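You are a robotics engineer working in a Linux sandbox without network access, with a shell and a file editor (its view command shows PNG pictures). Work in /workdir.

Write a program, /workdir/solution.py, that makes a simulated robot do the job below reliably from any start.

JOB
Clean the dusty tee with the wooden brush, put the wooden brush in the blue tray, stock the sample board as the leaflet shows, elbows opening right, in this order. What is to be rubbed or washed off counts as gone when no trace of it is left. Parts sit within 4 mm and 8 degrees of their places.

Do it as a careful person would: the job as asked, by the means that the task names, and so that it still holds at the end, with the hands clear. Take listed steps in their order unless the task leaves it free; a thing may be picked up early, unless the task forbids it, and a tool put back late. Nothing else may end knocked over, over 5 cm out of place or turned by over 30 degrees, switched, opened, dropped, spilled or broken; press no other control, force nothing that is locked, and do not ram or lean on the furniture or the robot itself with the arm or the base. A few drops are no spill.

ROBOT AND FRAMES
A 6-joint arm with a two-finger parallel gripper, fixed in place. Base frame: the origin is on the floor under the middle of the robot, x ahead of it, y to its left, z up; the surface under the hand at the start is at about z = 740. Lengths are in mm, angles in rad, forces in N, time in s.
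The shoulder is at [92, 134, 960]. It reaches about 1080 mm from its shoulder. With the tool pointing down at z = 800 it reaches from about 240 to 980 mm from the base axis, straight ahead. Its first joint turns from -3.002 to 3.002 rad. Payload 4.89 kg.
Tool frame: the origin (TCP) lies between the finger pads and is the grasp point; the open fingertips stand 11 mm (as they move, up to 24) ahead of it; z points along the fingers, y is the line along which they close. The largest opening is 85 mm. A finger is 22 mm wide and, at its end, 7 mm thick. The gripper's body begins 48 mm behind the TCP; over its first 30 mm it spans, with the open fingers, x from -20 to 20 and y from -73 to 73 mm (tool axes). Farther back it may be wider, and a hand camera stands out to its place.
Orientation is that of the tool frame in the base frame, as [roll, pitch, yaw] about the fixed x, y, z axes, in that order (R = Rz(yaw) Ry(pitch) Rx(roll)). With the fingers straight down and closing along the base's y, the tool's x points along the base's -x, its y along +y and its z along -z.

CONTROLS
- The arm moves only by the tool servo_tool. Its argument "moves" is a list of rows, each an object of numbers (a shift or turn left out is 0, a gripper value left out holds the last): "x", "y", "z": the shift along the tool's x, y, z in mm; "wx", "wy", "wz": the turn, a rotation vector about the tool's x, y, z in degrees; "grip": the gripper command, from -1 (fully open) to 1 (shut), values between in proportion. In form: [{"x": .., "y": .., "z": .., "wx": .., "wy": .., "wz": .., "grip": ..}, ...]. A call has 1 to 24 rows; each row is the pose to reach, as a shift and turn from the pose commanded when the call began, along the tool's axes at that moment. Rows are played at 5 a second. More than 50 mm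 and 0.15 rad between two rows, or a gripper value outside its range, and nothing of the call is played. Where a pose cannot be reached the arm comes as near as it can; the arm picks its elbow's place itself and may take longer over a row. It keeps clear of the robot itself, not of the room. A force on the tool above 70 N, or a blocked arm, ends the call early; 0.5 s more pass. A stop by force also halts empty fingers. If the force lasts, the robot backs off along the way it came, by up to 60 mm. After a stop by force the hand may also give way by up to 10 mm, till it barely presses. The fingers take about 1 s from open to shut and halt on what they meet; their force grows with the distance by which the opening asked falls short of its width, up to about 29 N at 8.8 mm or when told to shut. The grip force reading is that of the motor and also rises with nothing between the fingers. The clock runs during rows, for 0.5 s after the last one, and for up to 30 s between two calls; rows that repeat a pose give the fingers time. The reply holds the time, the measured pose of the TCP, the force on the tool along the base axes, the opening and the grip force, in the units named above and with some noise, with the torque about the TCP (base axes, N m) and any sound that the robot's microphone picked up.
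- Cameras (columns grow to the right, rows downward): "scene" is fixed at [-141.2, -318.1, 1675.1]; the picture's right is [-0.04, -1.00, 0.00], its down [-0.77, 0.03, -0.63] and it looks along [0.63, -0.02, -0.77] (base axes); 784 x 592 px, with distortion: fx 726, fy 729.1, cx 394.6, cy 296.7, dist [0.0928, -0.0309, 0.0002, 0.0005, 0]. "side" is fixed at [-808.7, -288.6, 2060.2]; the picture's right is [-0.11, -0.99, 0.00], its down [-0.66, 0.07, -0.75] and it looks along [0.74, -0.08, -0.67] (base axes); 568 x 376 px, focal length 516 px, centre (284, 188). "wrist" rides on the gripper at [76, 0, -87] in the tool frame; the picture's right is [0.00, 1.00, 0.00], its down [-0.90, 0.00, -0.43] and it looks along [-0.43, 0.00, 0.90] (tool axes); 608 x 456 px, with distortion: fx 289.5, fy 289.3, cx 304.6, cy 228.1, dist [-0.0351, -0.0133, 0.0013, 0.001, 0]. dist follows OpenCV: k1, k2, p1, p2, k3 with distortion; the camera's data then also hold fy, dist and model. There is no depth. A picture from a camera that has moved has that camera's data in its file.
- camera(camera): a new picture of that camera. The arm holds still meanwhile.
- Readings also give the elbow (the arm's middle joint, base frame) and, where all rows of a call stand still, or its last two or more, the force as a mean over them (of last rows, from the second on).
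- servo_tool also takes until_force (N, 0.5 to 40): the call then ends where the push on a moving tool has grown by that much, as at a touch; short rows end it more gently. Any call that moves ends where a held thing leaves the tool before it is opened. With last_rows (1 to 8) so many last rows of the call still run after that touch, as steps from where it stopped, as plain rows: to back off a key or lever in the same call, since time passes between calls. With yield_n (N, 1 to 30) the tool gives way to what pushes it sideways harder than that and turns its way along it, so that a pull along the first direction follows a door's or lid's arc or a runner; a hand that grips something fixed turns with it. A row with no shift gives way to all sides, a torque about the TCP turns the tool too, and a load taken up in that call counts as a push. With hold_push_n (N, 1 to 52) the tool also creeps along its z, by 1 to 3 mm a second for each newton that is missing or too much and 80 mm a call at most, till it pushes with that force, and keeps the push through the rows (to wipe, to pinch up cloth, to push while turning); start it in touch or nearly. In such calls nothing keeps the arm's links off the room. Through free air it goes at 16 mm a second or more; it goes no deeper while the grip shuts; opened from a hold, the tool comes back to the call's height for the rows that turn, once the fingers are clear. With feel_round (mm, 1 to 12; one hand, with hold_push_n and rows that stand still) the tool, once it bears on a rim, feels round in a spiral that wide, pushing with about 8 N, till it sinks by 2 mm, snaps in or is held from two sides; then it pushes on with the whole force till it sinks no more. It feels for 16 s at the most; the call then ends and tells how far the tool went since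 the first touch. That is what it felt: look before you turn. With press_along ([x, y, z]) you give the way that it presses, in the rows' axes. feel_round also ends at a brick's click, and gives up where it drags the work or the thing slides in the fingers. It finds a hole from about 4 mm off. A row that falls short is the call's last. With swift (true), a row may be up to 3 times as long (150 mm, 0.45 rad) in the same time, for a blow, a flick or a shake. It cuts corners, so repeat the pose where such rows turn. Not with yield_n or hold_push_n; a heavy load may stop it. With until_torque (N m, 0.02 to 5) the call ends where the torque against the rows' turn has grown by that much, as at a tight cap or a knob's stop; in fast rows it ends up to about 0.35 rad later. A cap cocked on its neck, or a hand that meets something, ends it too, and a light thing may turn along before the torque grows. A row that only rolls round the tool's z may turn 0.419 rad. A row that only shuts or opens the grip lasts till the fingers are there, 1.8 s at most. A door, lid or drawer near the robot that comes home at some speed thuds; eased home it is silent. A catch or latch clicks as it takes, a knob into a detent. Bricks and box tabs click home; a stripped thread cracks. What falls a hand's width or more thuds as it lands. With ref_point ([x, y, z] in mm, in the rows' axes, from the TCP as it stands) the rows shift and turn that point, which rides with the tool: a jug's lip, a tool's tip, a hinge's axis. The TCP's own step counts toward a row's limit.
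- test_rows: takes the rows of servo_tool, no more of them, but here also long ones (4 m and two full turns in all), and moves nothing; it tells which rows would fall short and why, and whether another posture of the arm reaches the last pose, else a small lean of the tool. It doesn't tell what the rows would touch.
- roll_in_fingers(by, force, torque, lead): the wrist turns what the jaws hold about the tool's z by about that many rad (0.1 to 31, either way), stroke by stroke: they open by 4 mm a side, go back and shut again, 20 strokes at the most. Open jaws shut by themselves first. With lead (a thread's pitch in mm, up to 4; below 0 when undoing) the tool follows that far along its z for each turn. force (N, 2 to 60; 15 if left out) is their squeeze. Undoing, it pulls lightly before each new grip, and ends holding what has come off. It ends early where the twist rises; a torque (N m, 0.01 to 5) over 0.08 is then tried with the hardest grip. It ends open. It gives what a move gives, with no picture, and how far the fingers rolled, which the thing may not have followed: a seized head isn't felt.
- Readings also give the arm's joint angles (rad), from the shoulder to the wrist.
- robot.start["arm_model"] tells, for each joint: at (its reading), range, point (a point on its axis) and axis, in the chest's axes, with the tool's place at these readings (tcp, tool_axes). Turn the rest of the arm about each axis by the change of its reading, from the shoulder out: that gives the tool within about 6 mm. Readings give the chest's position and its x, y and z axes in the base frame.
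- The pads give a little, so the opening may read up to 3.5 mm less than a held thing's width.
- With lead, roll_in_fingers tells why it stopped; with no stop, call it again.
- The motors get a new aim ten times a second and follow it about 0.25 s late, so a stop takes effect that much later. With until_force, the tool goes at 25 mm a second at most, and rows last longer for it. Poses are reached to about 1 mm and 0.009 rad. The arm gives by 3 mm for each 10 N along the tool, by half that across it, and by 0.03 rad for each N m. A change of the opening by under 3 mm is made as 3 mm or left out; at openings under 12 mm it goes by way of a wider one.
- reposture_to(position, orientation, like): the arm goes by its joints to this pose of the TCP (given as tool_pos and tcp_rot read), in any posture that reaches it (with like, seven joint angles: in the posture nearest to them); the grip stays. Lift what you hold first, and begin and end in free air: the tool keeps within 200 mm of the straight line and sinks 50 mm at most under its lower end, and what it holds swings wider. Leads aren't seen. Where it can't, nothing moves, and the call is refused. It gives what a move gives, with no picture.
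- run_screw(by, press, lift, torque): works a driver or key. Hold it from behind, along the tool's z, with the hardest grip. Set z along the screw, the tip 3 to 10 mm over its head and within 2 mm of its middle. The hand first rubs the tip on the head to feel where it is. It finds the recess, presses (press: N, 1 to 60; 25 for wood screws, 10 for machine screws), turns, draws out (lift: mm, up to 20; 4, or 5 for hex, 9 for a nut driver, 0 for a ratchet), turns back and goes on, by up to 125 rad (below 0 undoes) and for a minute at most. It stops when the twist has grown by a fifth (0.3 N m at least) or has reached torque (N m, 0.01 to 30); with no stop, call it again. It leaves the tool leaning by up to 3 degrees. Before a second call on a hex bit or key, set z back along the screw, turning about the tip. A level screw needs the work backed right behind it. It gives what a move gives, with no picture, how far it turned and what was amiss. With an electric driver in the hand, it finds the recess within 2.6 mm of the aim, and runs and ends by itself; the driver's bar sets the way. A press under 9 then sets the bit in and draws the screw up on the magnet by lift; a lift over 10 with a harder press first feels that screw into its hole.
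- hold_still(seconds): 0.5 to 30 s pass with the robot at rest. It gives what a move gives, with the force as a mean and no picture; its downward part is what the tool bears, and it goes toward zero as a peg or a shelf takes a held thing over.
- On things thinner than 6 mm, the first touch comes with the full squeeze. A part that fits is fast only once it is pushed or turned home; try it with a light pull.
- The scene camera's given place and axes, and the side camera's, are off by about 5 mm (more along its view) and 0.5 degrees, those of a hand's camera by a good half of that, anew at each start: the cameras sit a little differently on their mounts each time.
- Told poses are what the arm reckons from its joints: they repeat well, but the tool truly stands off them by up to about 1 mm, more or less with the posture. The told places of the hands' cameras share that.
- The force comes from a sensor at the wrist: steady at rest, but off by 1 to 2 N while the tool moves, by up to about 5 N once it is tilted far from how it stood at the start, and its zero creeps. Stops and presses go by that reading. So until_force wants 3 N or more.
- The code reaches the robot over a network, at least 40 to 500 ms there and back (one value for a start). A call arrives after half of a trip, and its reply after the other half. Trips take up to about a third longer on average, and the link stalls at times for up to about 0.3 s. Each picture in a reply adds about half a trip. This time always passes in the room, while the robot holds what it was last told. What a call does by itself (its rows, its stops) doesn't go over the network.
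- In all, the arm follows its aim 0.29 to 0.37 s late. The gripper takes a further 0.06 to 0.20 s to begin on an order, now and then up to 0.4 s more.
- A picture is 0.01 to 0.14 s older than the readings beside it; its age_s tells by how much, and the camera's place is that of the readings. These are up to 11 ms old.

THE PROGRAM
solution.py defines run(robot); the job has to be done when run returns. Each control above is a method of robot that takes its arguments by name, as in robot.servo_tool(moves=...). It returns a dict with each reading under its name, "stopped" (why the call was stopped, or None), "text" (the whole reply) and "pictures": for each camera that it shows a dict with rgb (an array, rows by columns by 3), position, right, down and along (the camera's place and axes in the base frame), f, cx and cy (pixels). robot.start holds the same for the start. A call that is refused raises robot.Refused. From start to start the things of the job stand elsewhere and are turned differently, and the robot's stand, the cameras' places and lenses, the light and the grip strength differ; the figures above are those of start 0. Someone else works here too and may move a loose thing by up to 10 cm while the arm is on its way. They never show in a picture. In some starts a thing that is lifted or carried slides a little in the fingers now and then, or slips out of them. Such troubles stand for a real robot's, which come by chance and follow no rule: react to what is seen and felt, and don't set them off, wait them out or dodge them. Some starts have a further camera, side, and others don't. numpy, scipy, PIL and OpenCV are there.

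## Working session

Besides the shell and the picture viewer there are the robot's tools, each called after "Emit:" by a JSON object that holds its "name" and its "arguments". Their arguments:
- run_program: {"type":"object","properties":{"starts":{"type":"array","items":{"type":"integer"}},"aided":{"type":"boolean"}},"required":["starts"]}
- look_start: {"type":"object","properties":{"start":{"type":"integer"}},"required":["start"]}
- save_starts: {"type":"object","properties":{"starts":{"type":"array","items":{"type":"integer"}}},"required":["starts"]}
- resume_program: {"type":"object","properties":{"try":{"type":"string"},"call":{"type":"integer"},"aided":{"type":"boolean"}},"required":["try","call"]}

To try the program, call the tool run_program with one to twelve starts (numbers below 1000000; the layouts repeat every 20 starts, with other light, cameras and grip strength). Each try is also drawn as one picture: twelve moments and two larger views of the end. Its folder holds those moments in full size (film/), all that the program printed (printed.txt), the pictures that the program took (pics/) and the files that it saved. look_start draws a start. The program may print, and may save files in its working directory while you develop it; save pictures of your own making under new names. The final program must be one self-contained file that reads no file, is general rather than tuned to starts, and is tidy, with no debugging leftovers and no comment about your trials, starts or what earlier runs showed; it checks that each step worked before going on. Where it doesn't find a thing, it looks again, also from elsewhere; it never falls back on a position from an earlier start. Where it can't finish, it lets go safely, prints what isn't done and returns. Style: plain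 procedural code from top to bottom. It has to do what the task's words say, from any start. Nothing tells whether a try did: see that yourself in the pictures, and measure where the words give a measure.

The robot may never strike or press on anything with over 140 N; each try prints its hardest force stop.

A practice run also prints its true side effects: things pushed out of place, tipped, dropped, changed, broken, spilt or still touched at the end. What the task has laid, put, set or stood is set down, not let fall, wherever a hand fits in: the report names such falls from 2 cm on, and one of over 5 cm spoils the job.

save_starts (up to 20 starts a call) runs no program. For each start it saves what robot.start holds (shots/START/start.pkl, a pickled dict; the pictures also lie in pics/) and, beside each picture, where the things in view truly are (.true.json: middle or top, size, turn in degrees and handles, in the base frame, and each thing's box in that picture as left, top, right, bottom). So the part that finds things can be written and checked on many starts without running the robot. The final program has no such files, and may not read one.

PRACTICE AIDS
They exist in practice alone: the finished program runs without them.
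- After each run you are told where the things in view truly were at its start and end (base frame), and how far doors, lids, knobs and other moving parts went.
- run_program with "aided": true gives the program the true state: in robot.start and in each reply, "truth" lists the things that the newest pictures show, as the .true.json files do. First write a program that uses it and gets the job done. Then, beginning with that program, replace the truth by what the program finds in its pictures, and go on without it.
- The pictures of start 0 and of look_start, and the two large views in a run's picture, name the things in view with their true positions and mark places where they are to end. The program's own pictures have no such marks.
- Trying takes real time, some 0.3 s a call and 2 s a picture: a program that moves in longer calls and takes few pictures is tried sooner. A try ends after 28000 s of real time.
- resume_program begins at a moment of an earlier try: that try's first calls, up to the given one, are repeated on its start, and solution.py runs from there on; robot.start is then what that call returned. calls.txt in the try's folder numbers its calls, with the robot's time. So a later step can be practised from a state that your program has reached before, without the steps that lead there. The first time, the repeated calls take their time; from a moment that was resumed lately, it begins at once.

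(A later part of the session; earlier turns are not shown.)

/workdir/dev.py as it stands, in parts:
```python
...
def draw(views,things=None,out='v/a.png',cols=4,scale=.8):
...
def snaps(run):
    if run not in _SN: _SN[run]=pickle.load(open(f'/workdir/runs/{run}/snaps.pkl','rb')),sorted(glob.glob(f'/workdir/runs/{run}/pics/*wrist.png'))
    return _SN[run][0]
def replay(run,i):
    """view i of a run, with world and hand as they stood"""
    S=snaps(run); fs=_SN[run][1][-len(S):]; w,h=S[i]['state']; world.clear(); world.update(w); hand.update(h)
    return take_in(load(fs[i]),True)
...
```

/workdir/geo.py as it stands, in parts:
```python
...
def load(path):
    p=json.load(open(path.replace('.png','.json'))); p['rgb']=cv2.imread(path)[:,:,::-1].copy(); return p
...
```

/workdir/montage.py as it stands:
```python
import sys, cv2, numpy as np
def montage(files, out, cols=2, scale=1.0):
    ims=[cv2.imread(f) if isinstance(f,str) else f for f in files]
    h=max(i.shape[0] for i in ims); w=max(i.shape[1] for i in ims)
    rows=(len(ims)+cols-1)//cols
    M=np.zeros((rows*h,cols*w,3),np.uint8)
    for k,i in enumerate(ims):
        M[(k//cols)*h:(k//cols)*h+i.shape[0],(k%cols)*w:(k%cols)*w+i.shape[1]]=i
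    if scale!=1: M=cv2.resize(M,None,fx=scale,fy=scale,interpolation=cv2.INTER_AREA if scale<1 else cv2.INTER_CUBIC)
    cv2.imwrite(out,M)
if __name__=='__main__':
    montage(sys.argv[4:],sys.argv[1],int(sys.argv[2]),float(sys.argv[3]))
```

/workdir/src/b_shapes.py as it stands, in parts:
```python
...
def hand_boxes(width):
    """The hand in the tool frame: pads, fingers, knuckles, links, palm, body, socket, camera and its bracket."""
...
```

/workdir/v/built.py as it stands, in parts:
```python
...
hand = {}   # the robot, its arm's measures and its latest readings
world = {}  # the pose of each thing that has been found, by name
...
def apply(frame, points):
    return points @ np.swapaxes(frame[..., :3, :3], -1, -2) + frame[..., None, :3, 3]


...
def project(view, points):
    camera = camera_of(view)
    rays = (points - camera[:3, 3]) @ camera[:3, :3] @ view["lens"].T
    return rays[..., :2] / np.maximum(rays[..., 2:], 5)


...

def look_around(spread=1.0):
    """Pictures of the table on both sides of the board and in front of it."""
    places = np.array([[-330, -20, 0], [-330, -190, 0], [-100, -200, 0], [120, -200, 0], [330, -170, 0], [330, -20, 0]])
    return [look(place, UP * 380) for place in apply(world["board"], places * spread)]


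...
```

Emit:
{"name": "run_program", "arguments": {"starts": [140,141,142,146,147,154,155,157,159,151]}}

```text
start 140: the program ran to its end; ended at 1933 s after 891 calls; force stops 0; side effects: none; picture: runs/054_start140/film.png
truly, at the start (base frame, mm): wooden brush middle [316.0, -511.0, 763.0], turned 75.0 degrees; dusty tee middle [406.0, -375.0, 753.0], turned -44.0 degrees; sample tray top [320.0, -615.0, 744.0], turned -135.0 degrees; large sample tee middle [742.0, -177.0, 756.0], turned 33.0 degrees; large sample elbow middle [506.0, -296.0, 756.0], turned -30.0 degrees; small sample coupler middle [558.0, -220.0, 753.0], turned -12.0 degrees; small sample elbow middle [648.0, -142.0, 753.0], turned -45.0 degrees; brush rest middle [395.0, -525.0, 750.0], turned -35.0 degrees
truly, at the end (base frame, mm): wooden brush middle [323.0, -621.0, 750.0], turned 135.0 degrees; dusty tee middle [686.0, -318.0, 779.0], turned -135.0 degrees; sample tray top [314.0, -612.0, 744.0], turned -136.0 degrees; large sample tee middle [706.0, -408.0, 783.0], turned 45.0 degrees; large sample elbow middle [613.0, -501.0, 783.0], turned -135.0 degrees; small sample coupler middle [609.0, -397.0, 777.0], turned -140.0 degrees; small sample elbow middle [529.0, -478.0, 779.0], turned 40.0 degrees; brush rest middle [392.0, -526.0, 750.0], turned -35.0 degrees; blue tray middle [314.0, -612.0, 750.0], turned -136.0 degrees; sample board leaflet middle [897.0, -541.0, 873.0], turned -136.0 degrees
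Done: the tee is brushed, the brush is in the tray and the board is stocked.
end t 1933 calls 891 pics 271 real 771

start 141: the program ran to its end; ended at 509 s after 238 calls; force stops 0; side effects: none; picture: runs/054_start141/film.png
truly, at the start (base frame, mm): wooden brush middle [633.0, -574.0, 757.0], turned 90.0 degrees; dusty tee middle [533.0, -380.0, 753.0], turned -117.0 degrees; sample tray top [356.0, -643.0, 744.0], turned -119.0 degrees; large sample tee middle [878.0, -103.0, 756.0], turned -23.0 degrees; large sample elbow middle [579.0, -270.0, 756.0], turned -120.0 degrees; small sample coupler middle [649.0, -190.0, 753.0], turned -24.0 degrees; small sample elbow middle [733.0, -145.0, 753.0], turned -114.0 degrees
truly, at the end (base frame, mm): wooden brush middle [750.0, -437.0, 778.0], turned 44.0 degrees; dusty tee middle [507.0, -462.0, 757.0], turned -71.0 degrees; sample tray top [356.0, -643.0, 744.0], turned -119.0 degrees; large sample tee middle [878.0, -103.0, 756.0], turned -23.0 degrees; large sample elbow middle [579.0, -270.0, 756.0], turned -120.0 degrees; small sample coupler middle [649.0, -190.0, 753.0], turned -24.0 degrees; small sample elbow middle [733.0, -145.0, 753.0], turned -114.0 degrees; brush rest middle [491.0, -567.0, 750.0], turned -35.0 degrees; blue tray middle [356.0, -643.0, 750.0], turned -119.0 degrees
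Not done: cleaning the tee, putting the brush in the tray, stocking the board, the last check (no way to take hold of the dusty tee).
end t 509 calls 238 pics 76 real 299

start 142: the program ran to its end; ended at 772 s after 324 calls; force stops 0; side effects: sample brush was dropped, not set down; wooden brush was let fall 21 cm into its place; picture: runs/054_start142/film.png
truly, at the start (base frame, mm): wooden brush middle [513.0, -447.0, 763.0], turned -52.0 degrees; dusty tee middle [485.0, -285.0, 753.0], turned 45.0 degrees; sample tray top [398.0, -562.0, 744.0], turned -133.0 degrees; large sample tee middle [889.0, -150.0, 756.0], turned -31.0 degrees; large sample elbow middle [549.0, -224.0, 756.0], turned -130.0 degrees; small sample coupler middle [637.0, -81.0, 753.0], turned -66.0 degrees; small sample elbow middle [715.0, -11.0, 753.0], turned -179.0 degrees
truly, at the end (base frame, mm): wooden brush middle [743.0, -298.0, 758.0], turned -172.0 degrees; dusty tee middle [609.0, -326.0, 779.0], turned -94.0 degrees; sample tray top [398.0, -562.0, 744.0], turned -133.0 degrees; large sample tee middle [889.0, -150.0, 756.0], turned -31.0 degrees; large sample elbow middle [549.0, -224.0, 756.0], turned -130.0 degrees; small sample coupler middle [637.0, -81.0, 753.0], turned -66.0 degrees; small sample elbow middle [715.0, -11.0, 753.0], turned -179.0 degrees; sample board leaflet middle [848.0, -489.0, 873.0], turned -131.0 degrees; brush rest middle [461.0, -404.0, 750.0], turned -30.0 degrees
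Not done: cleaning the tee, putting the brush in the tray, stocking the board, the last check (no way to take hold of the brush).
end t 772 calls 324 pics 105 real 373

start 146: the program ran to its end; ended at 1709 s after 884 calls; force stops 0; side effects: none; picture: runs/054_start146/film.png
truly, at the start (base frame, mm): wooden brush middle [601.0, -498.0, 760.0], turned -75.0 degrees; dusty tee middle [463.0, -364.0, 753.0], turned -21.0 degrees; sample tray top [427.0, -590.0, 744.0], turned -135.0 degrees; large sample tee middle [947.0, -183.0, 756.0], turned -75.0 degrees; large sample elbow middle [651.0, -280.0, 756.0], turned -91.0 degrees; small sample coupler middle [669.0, -175.0, 753.0], turned -67.0 degrees; small sample elbow middle [749.0, -77.0, 753.0], turned -117.0 degrees; blue tray middle [427.0, -590.0, 750.0], turned -135.0 degrees; brush rest middle [530.0, -515.0, 750.0], turned -46.0 degrees
truly, at the end (base frame, mm): wooden brush middle [436.0, -598.0, 750.0], turned -45.0 degrees; dusty tee middle [793.0, -284.0, 779.0], turned -135.0 degrees; sample tray top [427.0, -591.0, 744.0], turned -135.0 degrees; large sample tee middle [812.0, -373.0, 783.0], turned 47.0 degrees; large sample elbow middle [719.0, -466.0, 783.0], turned 37.0 degrees; small sample coupler middle [715.0, -361.0, 777.0], turned 25.0 degrees; small sample elbow middle [634.0, -442.0, 779.0], turned 38.0 degrees; brush rest middle [532.0, -509.0, 750.0], turned -46.0 degrees; sample board leaflet middle [975.0, -506.0, 873.0], turned -136.0 degrees; blue tray middle [427.0, -591.0, 750.0], turned -135.0 degrees
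Done: the tee is brushed, the brush is in the tray and the board is stocked.
end t 1708 calls 884 pics 267 real 676

start 147: the program ran to its end; ended at 1899 s after 863 calls; force stops 0; side effects: none; picture: runs/054_start147/film.png
truly, at the start (base frame, mm): wooden brush middle [553.0, -609.0, 755.0], turned -138.0 degrees; dusty tee middle [413.0, -347.0, 753.0], turned -51.0 degrees; sample tray top [387.0, -743.0, 744.0], turned -147.0 degrees; large sample tee middle [790.0, -187.0, 756.0], turned 71.0 degrees; large sample elbow middle [523.0, -288.0, 756.0], turned -170.0 degrees; small sample coupler middle [584.0, -231.0, 753.0], turned -40.0 degrees; small sample elbow middle [640.0, -145.0, 753.0], turned 49.0 degrees
truly, at the end (base frame, mm): wooden brush middle [394.0, -753.0, 750.0], turned -56.0 degrees; dusty tee middle [687.0, -318.0, 779.0], turned -135.0 degrees; sample tray top [387.0, -743.0, 744.0], turned -147.0 degrees; large sample tee middle [705.0, -408.0, 783.0], turned 48.0 degrees; large sample elbow middle [614.0, -500.0, 783.0], turned -134.0 degrees; small sample coupler middle [609.0, -397.0, 777.0], turned -33.0 degrees; small sample elbow middle [528.0, -477.0, 779.0], turned 38.0 degrees; brush rest middle [440.0, -564.0, 750.0], turned -30.0 degrees; blue tray middle [387.0, -743.0, 750.0], turned -147.0 degrees; sample board leaflet middle [866.0, -594.0, 873.0], turned -144.0 degrees
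Done: the tee is brushed, the brush is in the tray and the board is stocked.
end t 1899 calls 863 pics 272 real 735

start 154: the program ran to its end; ended at 1077 s after 557 calls; force stops 0; side effects: none; picture: runs/054_start154/film.png
truly, at the start (base frame, mm): wooden brush middle [349.0, -579.0, 765.0], turned -37.0 degrees; dusty tee middle [378.0, -349.0, 753.0], turned 8.0 degrees; sample tray top [281.0, -599.0, 744.0], turned -135.0 degrees; large sample tee middle [778.0, -117.0, 756.0], turned -61.0 degrees; large sample elbow middle [471.0, -255.0, 756.0], turned 35.0 degrees; small sample coupler middle [562.0, -213.0, 753.0], turned -27.0 degrees; small sample elbow middle [574.0, -119.0, 753.0], turned -36.0 degrees
truly, at the end (base frame, mm): wooden brush middle [290.0, -607.0, 750.0], turned 135.0 degrees; dusty tee middle [651.0, -283.0, 779.0], turned 45.0 degrees; sample tray top [281.0, -599.0, 744.0], turned -135.0 degrees; large sample tee middle [671.0, -374.0, 783.0], turned 45.0 degrees; large sample elbow middle [578.0, -465.0, 783.0], turned 37.0 degrees; small sample coupler middle [574.0, -361.0, 777.0], turned 117.0 degrees; small sample elbow middle [445.0, -351.0, 766.0], turned -143.0 degrees; brush rest middle [368.0, -523.0, 750.0], turned -62.0 degrees; blue tray middle [281.0, -599.0, 750.0], turned -135.0 degrees; sample board leaflet middle [806.0, -525.0, 873.0], turned -118.0 degrees
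Not done: stocking the board, the last check (the small elbow is not to be found).
end t 1077 calls 557 pics 166 real 477

start 155: the program ran to its end; ended at 239 s after 124 calls; force stops 0; side effects: sample brush was dropped, not set down; wooden brush was let fall 16 cm into its place; picture: runs/054_start155/film.png
truly, at the start (base frame, mm): wooden brush middle [504.0, -512.0, 765.0], turned 16.0 degrees; dusty tee middle [517.0, -145.0, 753.0], turned 143.0 degrees; sample tray top [453.0, -551.0, 744.0], turned -132.0 degrees; large sample tee middle [862.0, 42.0, 756.0], turned 145.0 degrees; large sample elbow middle [568.0, -228.0, 756.0], turned -152.0 degrees; small sample coupler middle [612.0, -109.0, 753.0], turned -4.0 degrees; small sample elbow middle [744.0, -23.0, 753.0], turned -54.0 degrees
truly, at the end (base frame, mm): wooden brush middle [811.0, -308.0, 750.0], turned -129.0 degrees; dusty tee middle [615.0, -338.0, 791.0], turned -62.0 degrees; sample tray top [453.0, -551.0, 744.0], turned -132.0 degrees; large sample tee middle [862.0, 42.0, 756.0], turned 145.0 degrees; large sample elbow middle [568.0, -228.0, 756.0], turned -152.0 degrees; small sample coupler middle [612.0, -109.0, 753.0], turned -4.0 degrees; small sample elbow middle [744.0, -23.0, 753.0], turned -54.0 degrees; sample board leaflet middle [841.0, -475.0, 873.0], turned -137.0 degrees; brush rest middle [523.0, -457.0, 750.0], turned -32.0 degrees
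Not done: cleaning the tee, putting the brush in the tray, stocking the board, the last check (no way to take hold of the brush).
end t 239 calls 124 pics 39 real 142

start 157: the program ran to its end; ended at 819 s after 426 calls; force stops 0; side effects: sample brush was dropped, not set down; wooden brush was let fall 14 cm into its place; picture: runs/054_start157/film.png
truly, at the start (base frame, mm): wooden brush middle [555.0, -516.0, 763.0], turned 3.0 degrees; dusty tee middle [501.0, -323.0, 753.0], turned -80.0 degrees; sample tray top [403.0, -605.0, 744.0], turned -141.0 degrees; large sample tee middle [830.0, -165.0, 756.0], turned 106.0 degrees; large sample elbow middle [570.0, -255.0, 756.0], turned 139.0 degrees; small sample coupler middle [618.0, -202.0, 753.0], turned -54.0 degrees; small sample elbow middle [711.0, -93.0, 753.0], turned -31.0 degrees; brush rest middle [498.0, -487.0, 750.0], turned -35.0 degrees
truly, at the end (base frame, mm): wooden brush middle [594.0, -284.0, 746.0], turned -147.0 degrees; dusty tee middle [609.0, -397.0, 779.0], turned 180.0 degrees; sample tray top [403.0, -605.0, 744.0], turned -141.0 degrees; large sample tee middle [830.0, -165.0, 756.0], turned 106.0 degrees; large sample elbow middle [571.0, -235.0, 756.0], turned 135.0 degrees; small sample coupler middle [630.0, -194.0, 753.0], turned -54.0 degrees; small sample elbow middle [711.0, -93.0, 753.0], turned -31.0 degrees; brush rest middle [498.0, -487.0, 750.0], turned -35.0 degrees; sample board leaflet middle [850.0, -659.0, 873.0], turned -134.0 degrees; blue tray middle [403.0, -605.0, 750.0], turned -141.0 degrees
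Not done: cleaning the tee, putting the brush in the tray, stocking the board, the last check (no way to take hold of the brush).
end t 818 calls 426 pics 139 real 390

start 159: the program ran to its end; ended at 242 s after 122 calls; force stops 0; side effects: sample brush was dropped, not set down; wooden brush was let fall 10 cm into its place; picture: runs/054_start159/film.png
truly, at the start (base frame, mm): wooden brush middle [426.0, -563.0, 764.0], turned 54.0 degrees; dusty tee middle [490.0, -366.0, 753.0], turned 87.0 degrees; sample tray top [347.0, -619.0, 744.0], turned -144.0 degrees; large sample tee middle [865.0, -208.0, 756.0], turned 138.0 degrees; large sample elbow middle [546.0, -253.0, 756.0], turned -41.0 degrees; small sample coupler middle [622.0, -212.0, 753.0], turned -29.0 degrees; small sample elbow middle [703.0, -112.0, 753.0], turned 109.0 degrees; brush rest middle [401.0, -510.0, 750.0], turned -48.0 degrees
truly, at the end (base frame, mm): wooden brush middle [530.0, -363.0, 746.0], turned 53.0 degrees; dusty tee middle [560.0, -432.0, 791.0], turned 180.0 degrees; sample tray top [347.0, -619.0, 744.0], turned -144.0 degrees; large sample tee middle [865.0, -208.0, 756.0], turned 138.0 degrees; large sample elbow middle [545.0, -250.0, 756.0], turned -39.0 degrees; small sample coupler middle [622.0, -212.0, 753.0], turned -29.0 degrees; small sample elbow middle [703.0, -112.0, 753.0], turned 109.0 degrees; brush rest middle [401.0, -510.0, 750.0], turned -48.0 degrees; sample board leaflet middle [833.0, -613.0, 873.0], turned -146.0 degrees; blue tray middle [347.0, -619.0, 750.0], turned -144.0 degrees
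Not done: cleaning the tee, putting the brush in the tray, stocking the board, the last check (no way to take hold of the brush).
end t 242 calls 122 pics 42 real 151

start 151: the program ran to its end; ended at 778 s after 322 calls; force stops 0; side effects: sample brush was dropped, not set down; wooden brush was let fall 10 cm into its place; picture: runs/054_start151/film.png
truly, at the start (base frame, mm): wooden brush middle [615.0, -629.0, 754.0], turned 80.0 degrees; dusty tee middle [473.0, -445.0, 753.0], turned -20.0 degrees; sample tray top [470.0, -746.0, 744.0], turned -124.0 degrees; large sample tee middle [1007.0, -192.0, 756.0], turned -165.0 degrees; large sample elbow middle [593.0, -321.0, 756.0], turned -104.0 degrees; small sample coupler middle [668.0, -264.0, 753.0], turned -28.0 degrees; small sample elbow middle [760.0, -145.0, 753.0], turned 69.0 degrees
truly, at the end (base frame, mm): wooden brush middle [834.0, -526.0, 746.0], turned 38.0 degrees; dusty tee middle [644.0, -503.0, 779.0], turned 90.0 degrees; sample tray top [470.0, -746.0, 744.0], turned -124.0 degrees; large sample tee middle [1007.0, -192.0, 756.0], turned -165.0 degrees; large sample elbow middle [593.0, -321.0, 756.0], turned -104.0 degrees; small sample coupler middle [668.0, -264.0, 753.0], turned -28.0 degrees; small sample elbow middle [760.0, -145.0, 753.0], turned 69.0 degrees; sample board leaflet middle [966.0, -664.0, 873.0], turned -135.0 degrees; brush rest middle [515.0, -602.0, 750.0], turned -43.0 degrees; blue tray middle [470.0, -746.0, 750.0], turned -124.0 degrees
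Not done: cleaning the tee, putting the brush in the tray, stocking the board, the last check (no way to take hold of the brush).
end t 778 calls 322 pics 94 real 350
```

```bash
cd /workdir && cat > /tmp/q.py <<'E'
from dev import *
ims=[]
for s in (142,155,157,159,151,141,154):
    r=f'054_start{s}'; S=snaps(r); W=pickle.load(open(f'runs/{r}/world.pkl','rb')); k={141:'dusty tee',154:'small elbow'}.get(s,'brush')
    if s==154: idx=[i for i,x in enumerate(S) if 'look_around' in x['tags']][-16]; v=replay(r,idx); ims+=draw([v],{'board':W['board']},None); continue
    v=replay(r,len(S)-2); ims+=draw([v],{k:W[k]},None); print(s,W[k][:3,3].round(1),W[k][2,:3].round(2),apply(inv(W['board']),W[k][None,:3,3]).round())
montage(ims,'v/a.png',4,.62)
E
python /tmp/q.py; for d in runs/054*; do echo $d $(grep -c "FAULT drop brush" $d/log.txt) $(grep -c "FAULT drop" $d/log.txt) "|" $(grep TROUBLE $d/log.txt | grep -v slipped | sed 's/.*TROUBLE in [a-z_]* //' | sort | uniq -c | tr -s ' ' | tr '\n' ';'); done
```

```text
142 [ 741.9 -298.3  758. ] [-0. -0.  1.] [[-14.  47.   6.]]
155 [ 810.8 -308.3  750.9] [ 0.05 -0.29  0.95] [[-56. 102.  -1.]]
157 [ 595.  -284.4  746. ] [-0. -0.  1.] [[  31. -117.   -6.]]
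159 [ 530.7 -363.1  746. ] [-0. -0.  1.] [[  81. -106.   -6.]]
151 [ 834.6 -526.2  746. ] [-0.  0.  1.] [[-19. 123.  -6.]]
141 [ 494.9 -466.8  753.7] [-0.01 -0.97 -0.25] [[ 179. -108.    2.]]
runs/054_start140 8 8 |
runs/054_start141 0 1 | 1 no way to take hold of the dusty tee; 2 something is in the way of the dusty tee; 1 the dusty tee has moved;
runs/054_start142 2 3 | 1 no way to take hold of the brush; 5 the fingers met something beside the brush;
runs/054_start146 8 8 | 3 the brush has moved; 1 the fingers met something beside the brush;
runs/054_start147 5 8 | 1 the brush has slid or drooped in the fingers;
runs/054_start151 2 2 | 1 no way to take hold of the brush; 1 the brush has moved; 3 the brush has slid or drooped in the fingers;
runs/054_start154 2 3 | 1 the small elbow is not to be found;
runs/054_start155 1 1 | 1 no way to take hold of the brush;
runs/054_start157 6 6 | 1 no way to take hold of the brush; 2 the brush has moved;
runs/054_start159 1 1 | 1 no way to take hold of the brush; 1 the fingers met something beside the brush;
```

View /workdir/v/a.png

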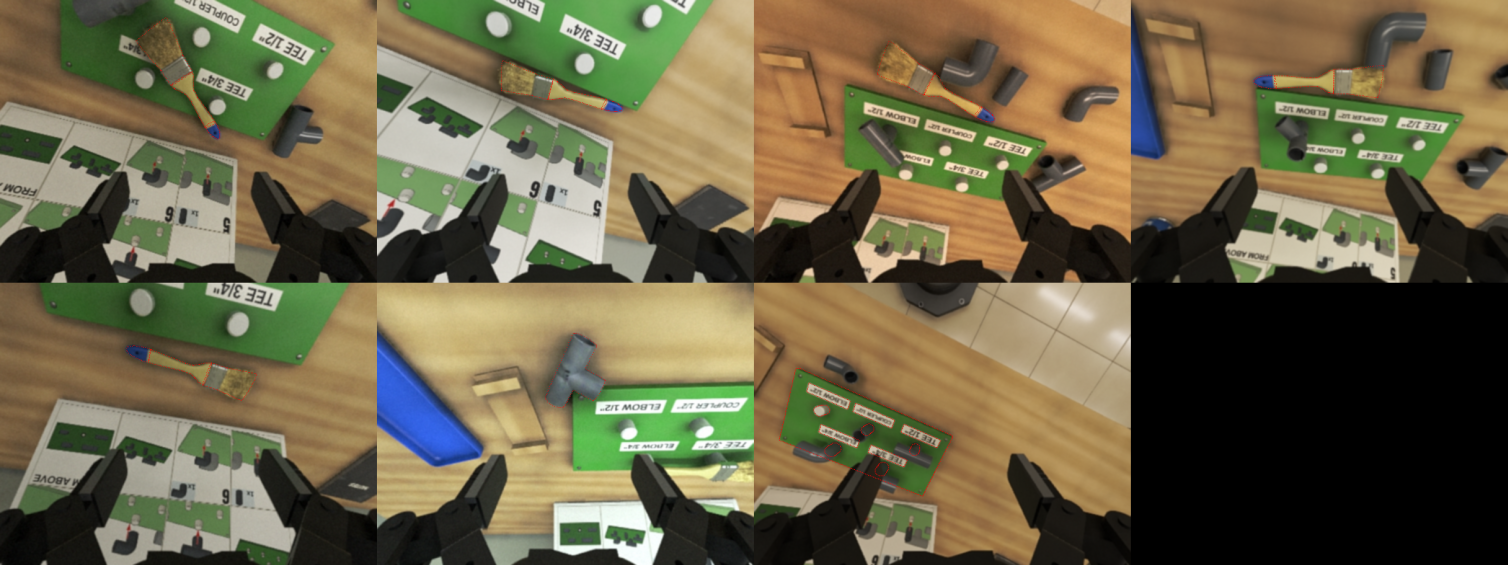

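```bash
cd /workdir && grep -E "locate|pick |feel|TROUBLE|FAULT" runs/054_start142/log.txt | tail -19 | cut -c1-110; grep -E "locate|pick |feel|TROUBLE|FAULT" runs/054_start141/log.txt | tail -22 | cut -c1-120; cat > /tmp/q.py <<'E'
from dev import *
r='054_start141'; S=snaps(r); v=replay(r,len(S)-2); im=np.clip(v['rgb'][:,:,::-1]*2.2,0,255).astype(np.uint8); k=4
big=cv2.resize(im,None,fx=k,fy=k,interpolation=cv2.INTER_CUBIC)
for b in hand_boxes(85)[:6]:
    p=project(v,apply(hand['pose'],b))*k+k/2
    cv2.polylines(big,[cv2.convexHull(p.astype(np.int32))],True,(0,0,255),1)
cv2.imwrite('v/a.png',big[260*k:456*k,380*k:608*k])
E
python /tmp/q.py
```

```text
[593 c252 p80] locate -> brush [741.8, -298.2, 758.0] x-172.2 up[-0.0, -0.0, 1.0]
[593 c252 p80] pick brush tilt 0 w 40
[611 c256 p81] feel -> left 14.8 F [-0.6, 0.1, 0.1]
[611 c256 p81] TROUBLE in pick the fingers met something beside the brush
[625 c265 p84] locate -> brush [741.8, -298.1, 758.0] x-172.3 up[-0.0, -0.0, 1.0]
[625 c265 p84] pick brush tilt 0 w 40
[644 c269 p85] feel -> left 9.1 F [1.4, 1.2, 0.4]
[644 c269 p85] TROUBLE in pick the fingers met something beside the brush
[648 c271 p85] FAULT shove brush [-81.  19.   0.]
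[695 c296 p97] locate -> brush [741.9, -298.1, 758.0] x-172.3 up[-0.0, -0.0, 1.0]
[695 c296 p97] pick brush tilt 0 w 40
[714 c300 p98] feel -> left 9.3 F [1.2, 1.6, 0.4]
[714 c300 p98] TROUBLE in pick the fingers met something beside the brush
[728 c309 p101] locate -> brush [741.8, -298.2, 758.0] x-172.2 up[-0.0, 0.0, 1.0]
[728 c309 p101] pick brush tilt 0 w 40
[747 c313 p102] feel -> left 13.1 F [0.3, 2.3, -0.9]
[747 c313 p102] TROUBLE in pick the fingers met something beside the brush
[761 c322 p105] locate -> brush [741.9, -298.3, 758.0] x-172.2 up[-0.0, -0.0, 1.0]
[761 c322 p105] TROUBLE in next_move no way to take hold of the brush
[272 c136 p46] pick dusty tee tilt 45 w 26.8
[284 c140 p47] feel -> left 0.7 F [1.3, -0.2, -1.5]
[286 c141 p47] pick -> w 26.8
[293 c143 p47] FAULT drop dusty tee [607.8, -468.6, 850.7] x93.5 up[0.01, 0.09, 1.0]
[296 c145 p47] TROUBLE in travel the dusty tee slipped
[343 c173 p59] locate -> dusty tee [495.0, -466.3, 753.5] x107.5 up[-0.0, -0.97, -0.24]
[343 c173 p59] pick dusty tee tilt 14 w 26.8
[367 c177 p60] feel -> left 0.3 F [1.0, 1.1, 0.3]
[369 c178 p60] pick -> w 26.4
[375 c181 p60] feel -> left 21.1 F [0.8, 0.0, 0.5]
[375 c181 p60] TROUBLE in put something is in the way of the dusty tee
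[386 c186 p60] feel -> left 1.4 F [0.0, 0.5, 0.3]
[389 c188 p60] FAULT shove dusty tee [47. 45.  0.]
[431 c213 p72] locate -> dusty tee [495.0, -466.4, 753.7] x108.2 up[-0.01, -0.97, -0.25]
[431 c213 p72] pick dusty tee tilt 33 w 26.8
[457 c217 p73] feel -> left 0.7 F [2.9, -0.7, 1.0]
[458 c218 p73] pick -> w 26.4
[464 c221 p73] feel -> left 21.8 F [2.4, -2.3, 1.4]
[464 c221 p73] TROUBLE in put something is in the way of the dusty tee
[475 c226 p73] feel -> left 1.4 F [2.1, 0.0, 3.7]
[488 c235 p76] locate -> dusty tee [494.9, -466.8, 753.7] x109.0 up[-0.01, -0.97, -0.25]
[488 c235 p76] TROUBLE in next_move no way to take hold of the dusty tee
```

View /workdir/v/a.png

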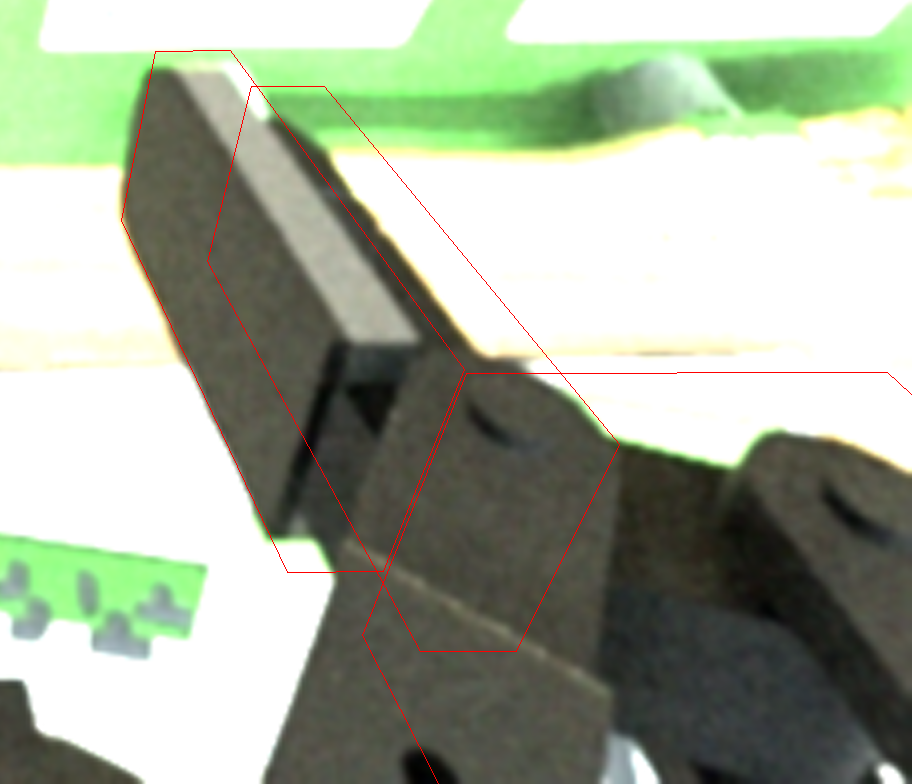

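```bash
cd /workdir && wc -l src/*.py && cat build.sh && cat src/a_core.py src/b_shapes.py
```

```text
  199 src/a_core.py
   87 src/b_shapes.py
  167 src/c_vision.py
   86 src/d_clear.py
  249 src/e_find.py
  280 src/f_handle.py
  190 src/g_clean.py
   62 src/h_run.py
 1320 total
#!/bin/sh
# build.sh [extra dev files]
cat src/*.py "$@" > solution.py && python -m py_compile solution.py
"""Cleans the dusty tee with the brush, puts the brush in the tray and stocks the sample board.

Lengths are in mm. A pose is a 4 x 4 matrix in the base frame.
"""
from contextlib import suppress
from functools import lru_cache
from itertools import product

import cv2
import numpy as np
from numpy.linalg import inv, norm
from scipy.ndimage import map_coordinates
from scipy.spatial.transform import Rotation

X, Y, UP = np.eye(3)
TABLE = 740.0
OPEN = 85.0
BODY_HALF = (150, 215)  # half the robot's body along x and y

hand = {}   # the robot, its arm's measures and its latest readings
world = {}  # the pose of each thing that has been found, by name
unsettled = set()  # the things that were picked up and have not been set down since


class Trouble(Exception):
    """A step did not go as planned."""


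# ---------------------------------------------------------------- geometry

def unit(v):
    return v / norm(v, axis=-1, keepdims=True)


def level(degrees):
    return np.array([np.cos(np.radians(degrees)), np.sin(np.radians(degrees)), 0.0])


def heading(v):
    return np.degrees(np.arctan2(v[1], v[0]))


def angle(a, b):
    return np.degrees(np.arccos(np.clip(unit(a) @ unit(b), -1, 1)))


def pose(origin, z=UP, x=X):
    """The frame with this z axis whose x axis is nearest to x."""
    z = unit(np.asarray(z, float))
    x = unit(x - z * (x @ z))
    frame = np.eye(4)
    frame[:3] = np.c_[x, np.cross(z, x), z, origin]
    return frame


def motion(shift, turn):
    frame = np.eye(4)
    frame[:3] = np.c_[Rotation.from_rotvec(turn).as_matrix(), shift]
    return frame


def shifted(frame, shift):
    frame = frame.copy()
    frame[..., :3, 3] += shift
    return frame


def spun(frame, degrees):
    """The frame turned about the upright through its origin."""
    return shifted(motion(0 * UP, UP * np.radians(degrees)) @ shifted(frame, -frame[:3, 3]), frame[:3, 3])


def backed(tool, distance):
    return shifted(tool, -tool[:3, 2] * distance)


def apply(frame, points):
    return points @ np.swapaxes(frame[..., :3, :3], -1, -2) + frame[..., None, :3, 3]


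def turn_between(a, b):
    return Rotation.from_matrix(a[:3, :3].T @ b[:3, :3]).as_rotvec()


def apart(a, b):
    """Distance in mm and angle in degrees between two poses."""
    return norm(a[:3, 3] - b[:3, 3]), np.degrees(norm(turn_between(a, b)))


# ---------------------------------------------------------------- the arm's reach

def measure_arm(start):
    model = start["arm_model"]
    points = np.array(model["point"]) + start["chest position"]
    tcp = np.array(model["tcp"]) + start["chest position"]
    along, across = unit(np.array(model["tool_axes"][2])), unit(np.array(model["axis"][1]))
    length = (tcp - points[5]) @ along
    wrist = tcp - along * length
    link = lambda a, b: norm(np.cross(a - b, across))
    hand.update(shoulder=np.r_[points[0][:2], points[1][2]], length=length, offset=(wrist - points[0]) @ across,
                knee=link(wrist, points[4]), reach=link(points[3], points[1]) + link(points[4], points[3]))


def wrist_axes(position, along):
    """For a tool's place and direction: the wrist's centre, the elbow's axis and the fifth joint's axis."""
    centre = position - along * hand["length"]
    out = centre - hand["shoulder"]
    radius = np.hypot(out[..., 0], out[..., 1])
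    bearing = np.arctan2(out[..., 1], out[..., 0]) - np.arcsin(np.minimum(hand["offset"] / radius, 1))
    across = np.stack([-np.sin(bearing), np.cos(bearing), 0 * bearing], -1)
    return centre, across, unit(np.cross(across, along))


def roll_of(tool):
    fifth = wrist_axes(tool[..., :3, 3], tool[..., :3, 2])[2]
    return np.arctan2(-(fifth * tool[..., :3, 1]).sum(-1), (fifth * tool[..., :3, 0]).sum(-1))


def reachable(tool):
    centre, across, fifth = wrist_axes(tool[..., :3, 3], tool[..., :3, 2])
    fourth = centre + fifth * hand["knee"] - across * hand["offset"]
    span = norm(fourth - hand["shoulder"], axis=-1)
    ahead = (np.cross(across, UP) * (fourth - hand["shoulder"])).sum(-1)
    off_body = norm(np.maximum(np.abs(fourth[..., :2]) - BODY_HALF, 0), axis=-1)
    return ((span < hand["reach"] - 12) & (span > 210) & (ahead > 80) & ((off_body > 85) | (fourth[..., 2] > 1020))
            & (np.abs(roll_of(tool)) < 2.9) & (np.abs((across * tool[..., :3, 2]).sum(-1)) < 0.92)
            & (tool[..., 2, 2] < -0.3))


def outward(point):
    return unit((point - hand["shoulder"]) * [1, 1, 0])


# ---------------------------------------------------------------- moving

def note(reply):
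    hand["pose"] = motion(reply["tool_pos"], Rotation.from_euler("xyz", reply["tcp_rot"]).as_rotvec())
    hand["width"] = reply["grip_width"]
    return reply


def play(poses, **options):
    """Moves through the poses. Returns False if the robot stopped on the way."""
    for first in range(0, len(poses), 24):
        rows = []
        for goal in poses[first:first + 24]:
            shift = (goal[:3, 3] - hand["pose"][:3, 3]) @ hand["pose"][:3, :3]
            turn = np.degrees(turn_between(hand["pose"], goal))
            rows.append(dict(zip(("x", "y", "z", "wx", "wy", "wz"), np.r_[shift, turn].tolist())))
        stopped = note(hand["robot"].servo_tool(moves=rows, **options))["stopped"]
        if hand["load"] and hand["width"] < hand["load"]["width"] - 5:
            raise Trouble(f"the {hand['load']['name']} slipped")
        if stopped:
            return False
        if max(apart(hand["pose"], goal)) > 6:
            raise Trouble("the arm fell short of a pose")
    return True


def straight(start, goal, step=40):
    turn = turn_between(start, goal)
    shift = goal[:3, 3] - start[:3, 3]
    count = int(max(1, np.ceil(norm(shift) / step), np.ceil(norm(turn) / 0.12)))
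    return [shifted(start @ motion([0, 0, 0], turn * k / count), shift * k / count) for k in range(1, count + 1)]


def swing(start, goal):
    """Poses along the straight line between two poses that take the last joint the way it can go."""
    rolls = roll_of(start), roll_of(goal)
    count = len(straight(start, goal))
    while True:
        poses = []
        for share in np.arange(1, count + 1) / count:
            position = start[:3, 3] * (1 - share) + goal[:3, 3] * share
            along = unit(start[:3, 2] * (1 - share) + goal[:3, 2] * share)
            roll = rolls[0] * (1 - share) + rolls[1] * share
            poses.append(pose(position, along, wrist_axes(position, along)[2]) @ motion([0, 0, 0], UP * roll))
        if max(apart(a, b)[1] for a, b in zip([start] + poses, poses)) < 7.2:
            return poses
        count = int(count * 1.2) + 1


def move(*goals, step=40):
    poses = []
    for goal in goals:
        poses += straight(poses[-1] if poses else hand["pose"], goal, step)
    if not play(poses):
        raise Trouble("a move was stopped")


def feel(goal, step, force):
    """Moves until something is touched. Returns how much of the way is left."""
    play(straight(hand["pose"], goal, step), until_force=force)
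    return apart(hand["pose"], goal)[0]


def jaws(width):
    note(hand["robot"].servo_tool(moves=[{"grip": float(1 - 2 * min(width, OPEN) / OPEN)}]))
    return hand["width"]


# ---------------------------------------------------------------- what the things look like
# A shape lists its convex pieces, as corner points, under their colours.

def block(xs, ys, zs):
    return np.array([[x, y, z] for x in xs for y in ys for z in zs], float)


def ring(centre, axis, radius, other=None):
    """An oval round an axis in the x-z plane, with this radius along y and the other across."""
    turns = np.linspace(0, 2 * np.pi, 20, endpoint=False)
    flat = np.c_[radius * np.cos(turns), (other or radius) * np.sin(turns), 0 * turns]
    return apply(pose(centre, axis, Y), flat)


def tube(*rings):
    return [np.r_[a, b] for a, b in zip(rings, rings[1:])]


def fitting(kind, radius, arm):
    """The origin lies where the legs meet, the leg for the peg points down and the others lie along x."""
    mouth = ring(-UP * arm, UP, radius)
    if kind == "coupler":
        return tube(mouth, ring(UP * arm, UP, radius))
    if kind == "tee":
        return tube(mouth, ring(0 * UP, UP, radius)) + tube(ring(-X * arm, X, radius), ring(X * arm, X, radius))
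    bend = [ring(radius * (X * (1 - np.cos(a)) - UP * (1 - np.sin(a))), UP * np.cos(a) + X * np.sin(a), radius)
            for a in np.linspace(0, np.pi / 2, 6)]
    return [np.r_[mouth, bend[0]], np.vstack(bend), np.r_[bend[-1], ring(X * arm, X, radius)]]


# The parts in the leaflet's order: kind, radius, length of a leg, and their peg's place on the board.
PARTS = {"large tee": ("tee", 16.2, 46.3, (-60, 50)),
         "large elbow": ("elbow", 16.2, 46.3, (55, 50)),
         "dusty tee": ("tee", 13.4, 39.1, (-110, -27)),
         "coupler": ("coupler", 13.4, 25.5, (0, -27)),
         "small elbow": ("elbow", 13.4, 39.1, (100, -27))}
LEGS = {"tee": (-UP, X, -X), "elbow": (-UP, X), "coupler": (-UP, UP)}
TWINS = {"tee": pose(0 * UP, UP, -X), "elbow": pose(0 * UP, -X, -UP), "coupler": pose(0 * UP, -UP)}
PEG_HEIGHT, BOARD_THICKNESS, BOARD_HALF = 20.0, 12.0, (175, 85)

SHAPES = {name: {"grey": fitting(*part[:3])} for name, part in PARTS.items()}
SHAPES["board"] = {"green": [block((-1, 1), (-1, 1), (-1, 0)) * [*BOARD_HALF, BOARD_THICKNESS]], "not green": []}
for _, radius, _, (x, y) in PARTS.values():
    peg = [ring([x, y, z], UP, 0.76 * radius - less) for z, less in ((0, 0), (PEG_HEIGHT - 1, 0), (PEG_HEIGHT, 1))]
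    SHAPES["board"]["not green"] += [np.vstack(peg), block((x - 44, x + 44), (y - 41, y - 21), [0])]

# The brush lies in its x-y plane with the bristles toward x. A profile lists x, half the width and half the thickness.
SHAPES["brush"] = {colour: tube(*[ring(X * x, X, wide, thick) for x, wide, thick in profile]) for colour, profile in (
    ("yellow", ((-65, 9.8, 4.8), (-45, 8.8, 4.8), (-12, 6.2, 4.5), (0, 6.8, 4.5), (8, 11, 5), (18, 17, 5.5),
                (25, 18, 5.5))),
    ("blue", ((-97, 3, 2), (-88, 7.5, 4), (-76, 9.6, 4.8), (-65, 9.8, 4.8))),
    (None, ((25, 19, 6), (50, 19, 6), (97, 25, 6))))}
SHAPES["tray"] = {"blue": [np.vstack([ring([x, y, z], UP, 12) for x, y, z in block((-118, 118), (-38, 38), (0, 20))])]}
# The leaflet's origin is the middle of its lower edge, and its prop is on the side of y.
SHAPES["leaflet"] = {"plain": [block((-210, 210), [0], (0, 20)), block((-210, 210), [0], (20, 297))],
                     None: [block((-210, 210), (0, 100), (0, 297))]}

# How each thing rests on the table, at a heading of zero.
RESTING = {name: pose(UP * (TABLE + part[1]), Y) for name, part in PARTS.items()}
RESTING.update(board=pose(UP * (TABLE + BOARD_THICKNESS)), brush=pose(UP * (TABLE + 6)), tray=pose(UP * TABLE),
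               leaflet=motion(UP * TABLE, -X * np.radians(27)))

# The boxes that the hand keeps clear of, by their lowest and highest corners.
SOLIDS = {name: [piece for pieces in shape.values() for piece in pieces] for name, shape in SHAPES.items()}
SOLIDS["tray"] = [wall * side for side in ([1, 1, 1], [-1, -1, 1])
                  for wall in (block((-130, 130), (45, 51), (0, 20)), block((125, 131), (-50, 50), (0, 20)))]
SOLIDS = {name: np.array([[box.min(0), box.max(0)] for box in boxes]) for name, boxes in SOLIDS.items()}


def fingertip(width):
    """How far the fingertips stand ahead of the TCP."""
    return np.sqrt(57 ** 2 - (width / 2 - 5) ** 2) - 33


def hand_boxes(width):
    """The hand in the tool frame: pads, fingers, knuckles, links, palm, body, socket, camera and its bracket."""
    half, tip = width / 2, fingertip(width)
    finger = [block((-11, 11), (half, half + 7.5), (tip - 39, tip)),
              block((-11, 11), (half + 7, half + 14), (tip - 45, tip - 6)),
              block((-14, 14), (half + 5, half + 33), (tip - 60, tip - 42)),
              block((-19.5, 19.5), (half - 5, 62 + 0.16 * width), (-100, tip - 55))]
    return [box * [1, side, 1] for box in finger for side in (1, -1)] + [
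        block((-19.5, 19.5), (-30, 30), (-100, -53)), block((-38, 38), (-40, 40), (-190, -85)),
        block((-53, -30), (-20, 20), (-125, -88)), block((65, 101), (-30, 30), (-122, -86)),
        block((35, 90), (-25, 25), (-135, -112))]
```

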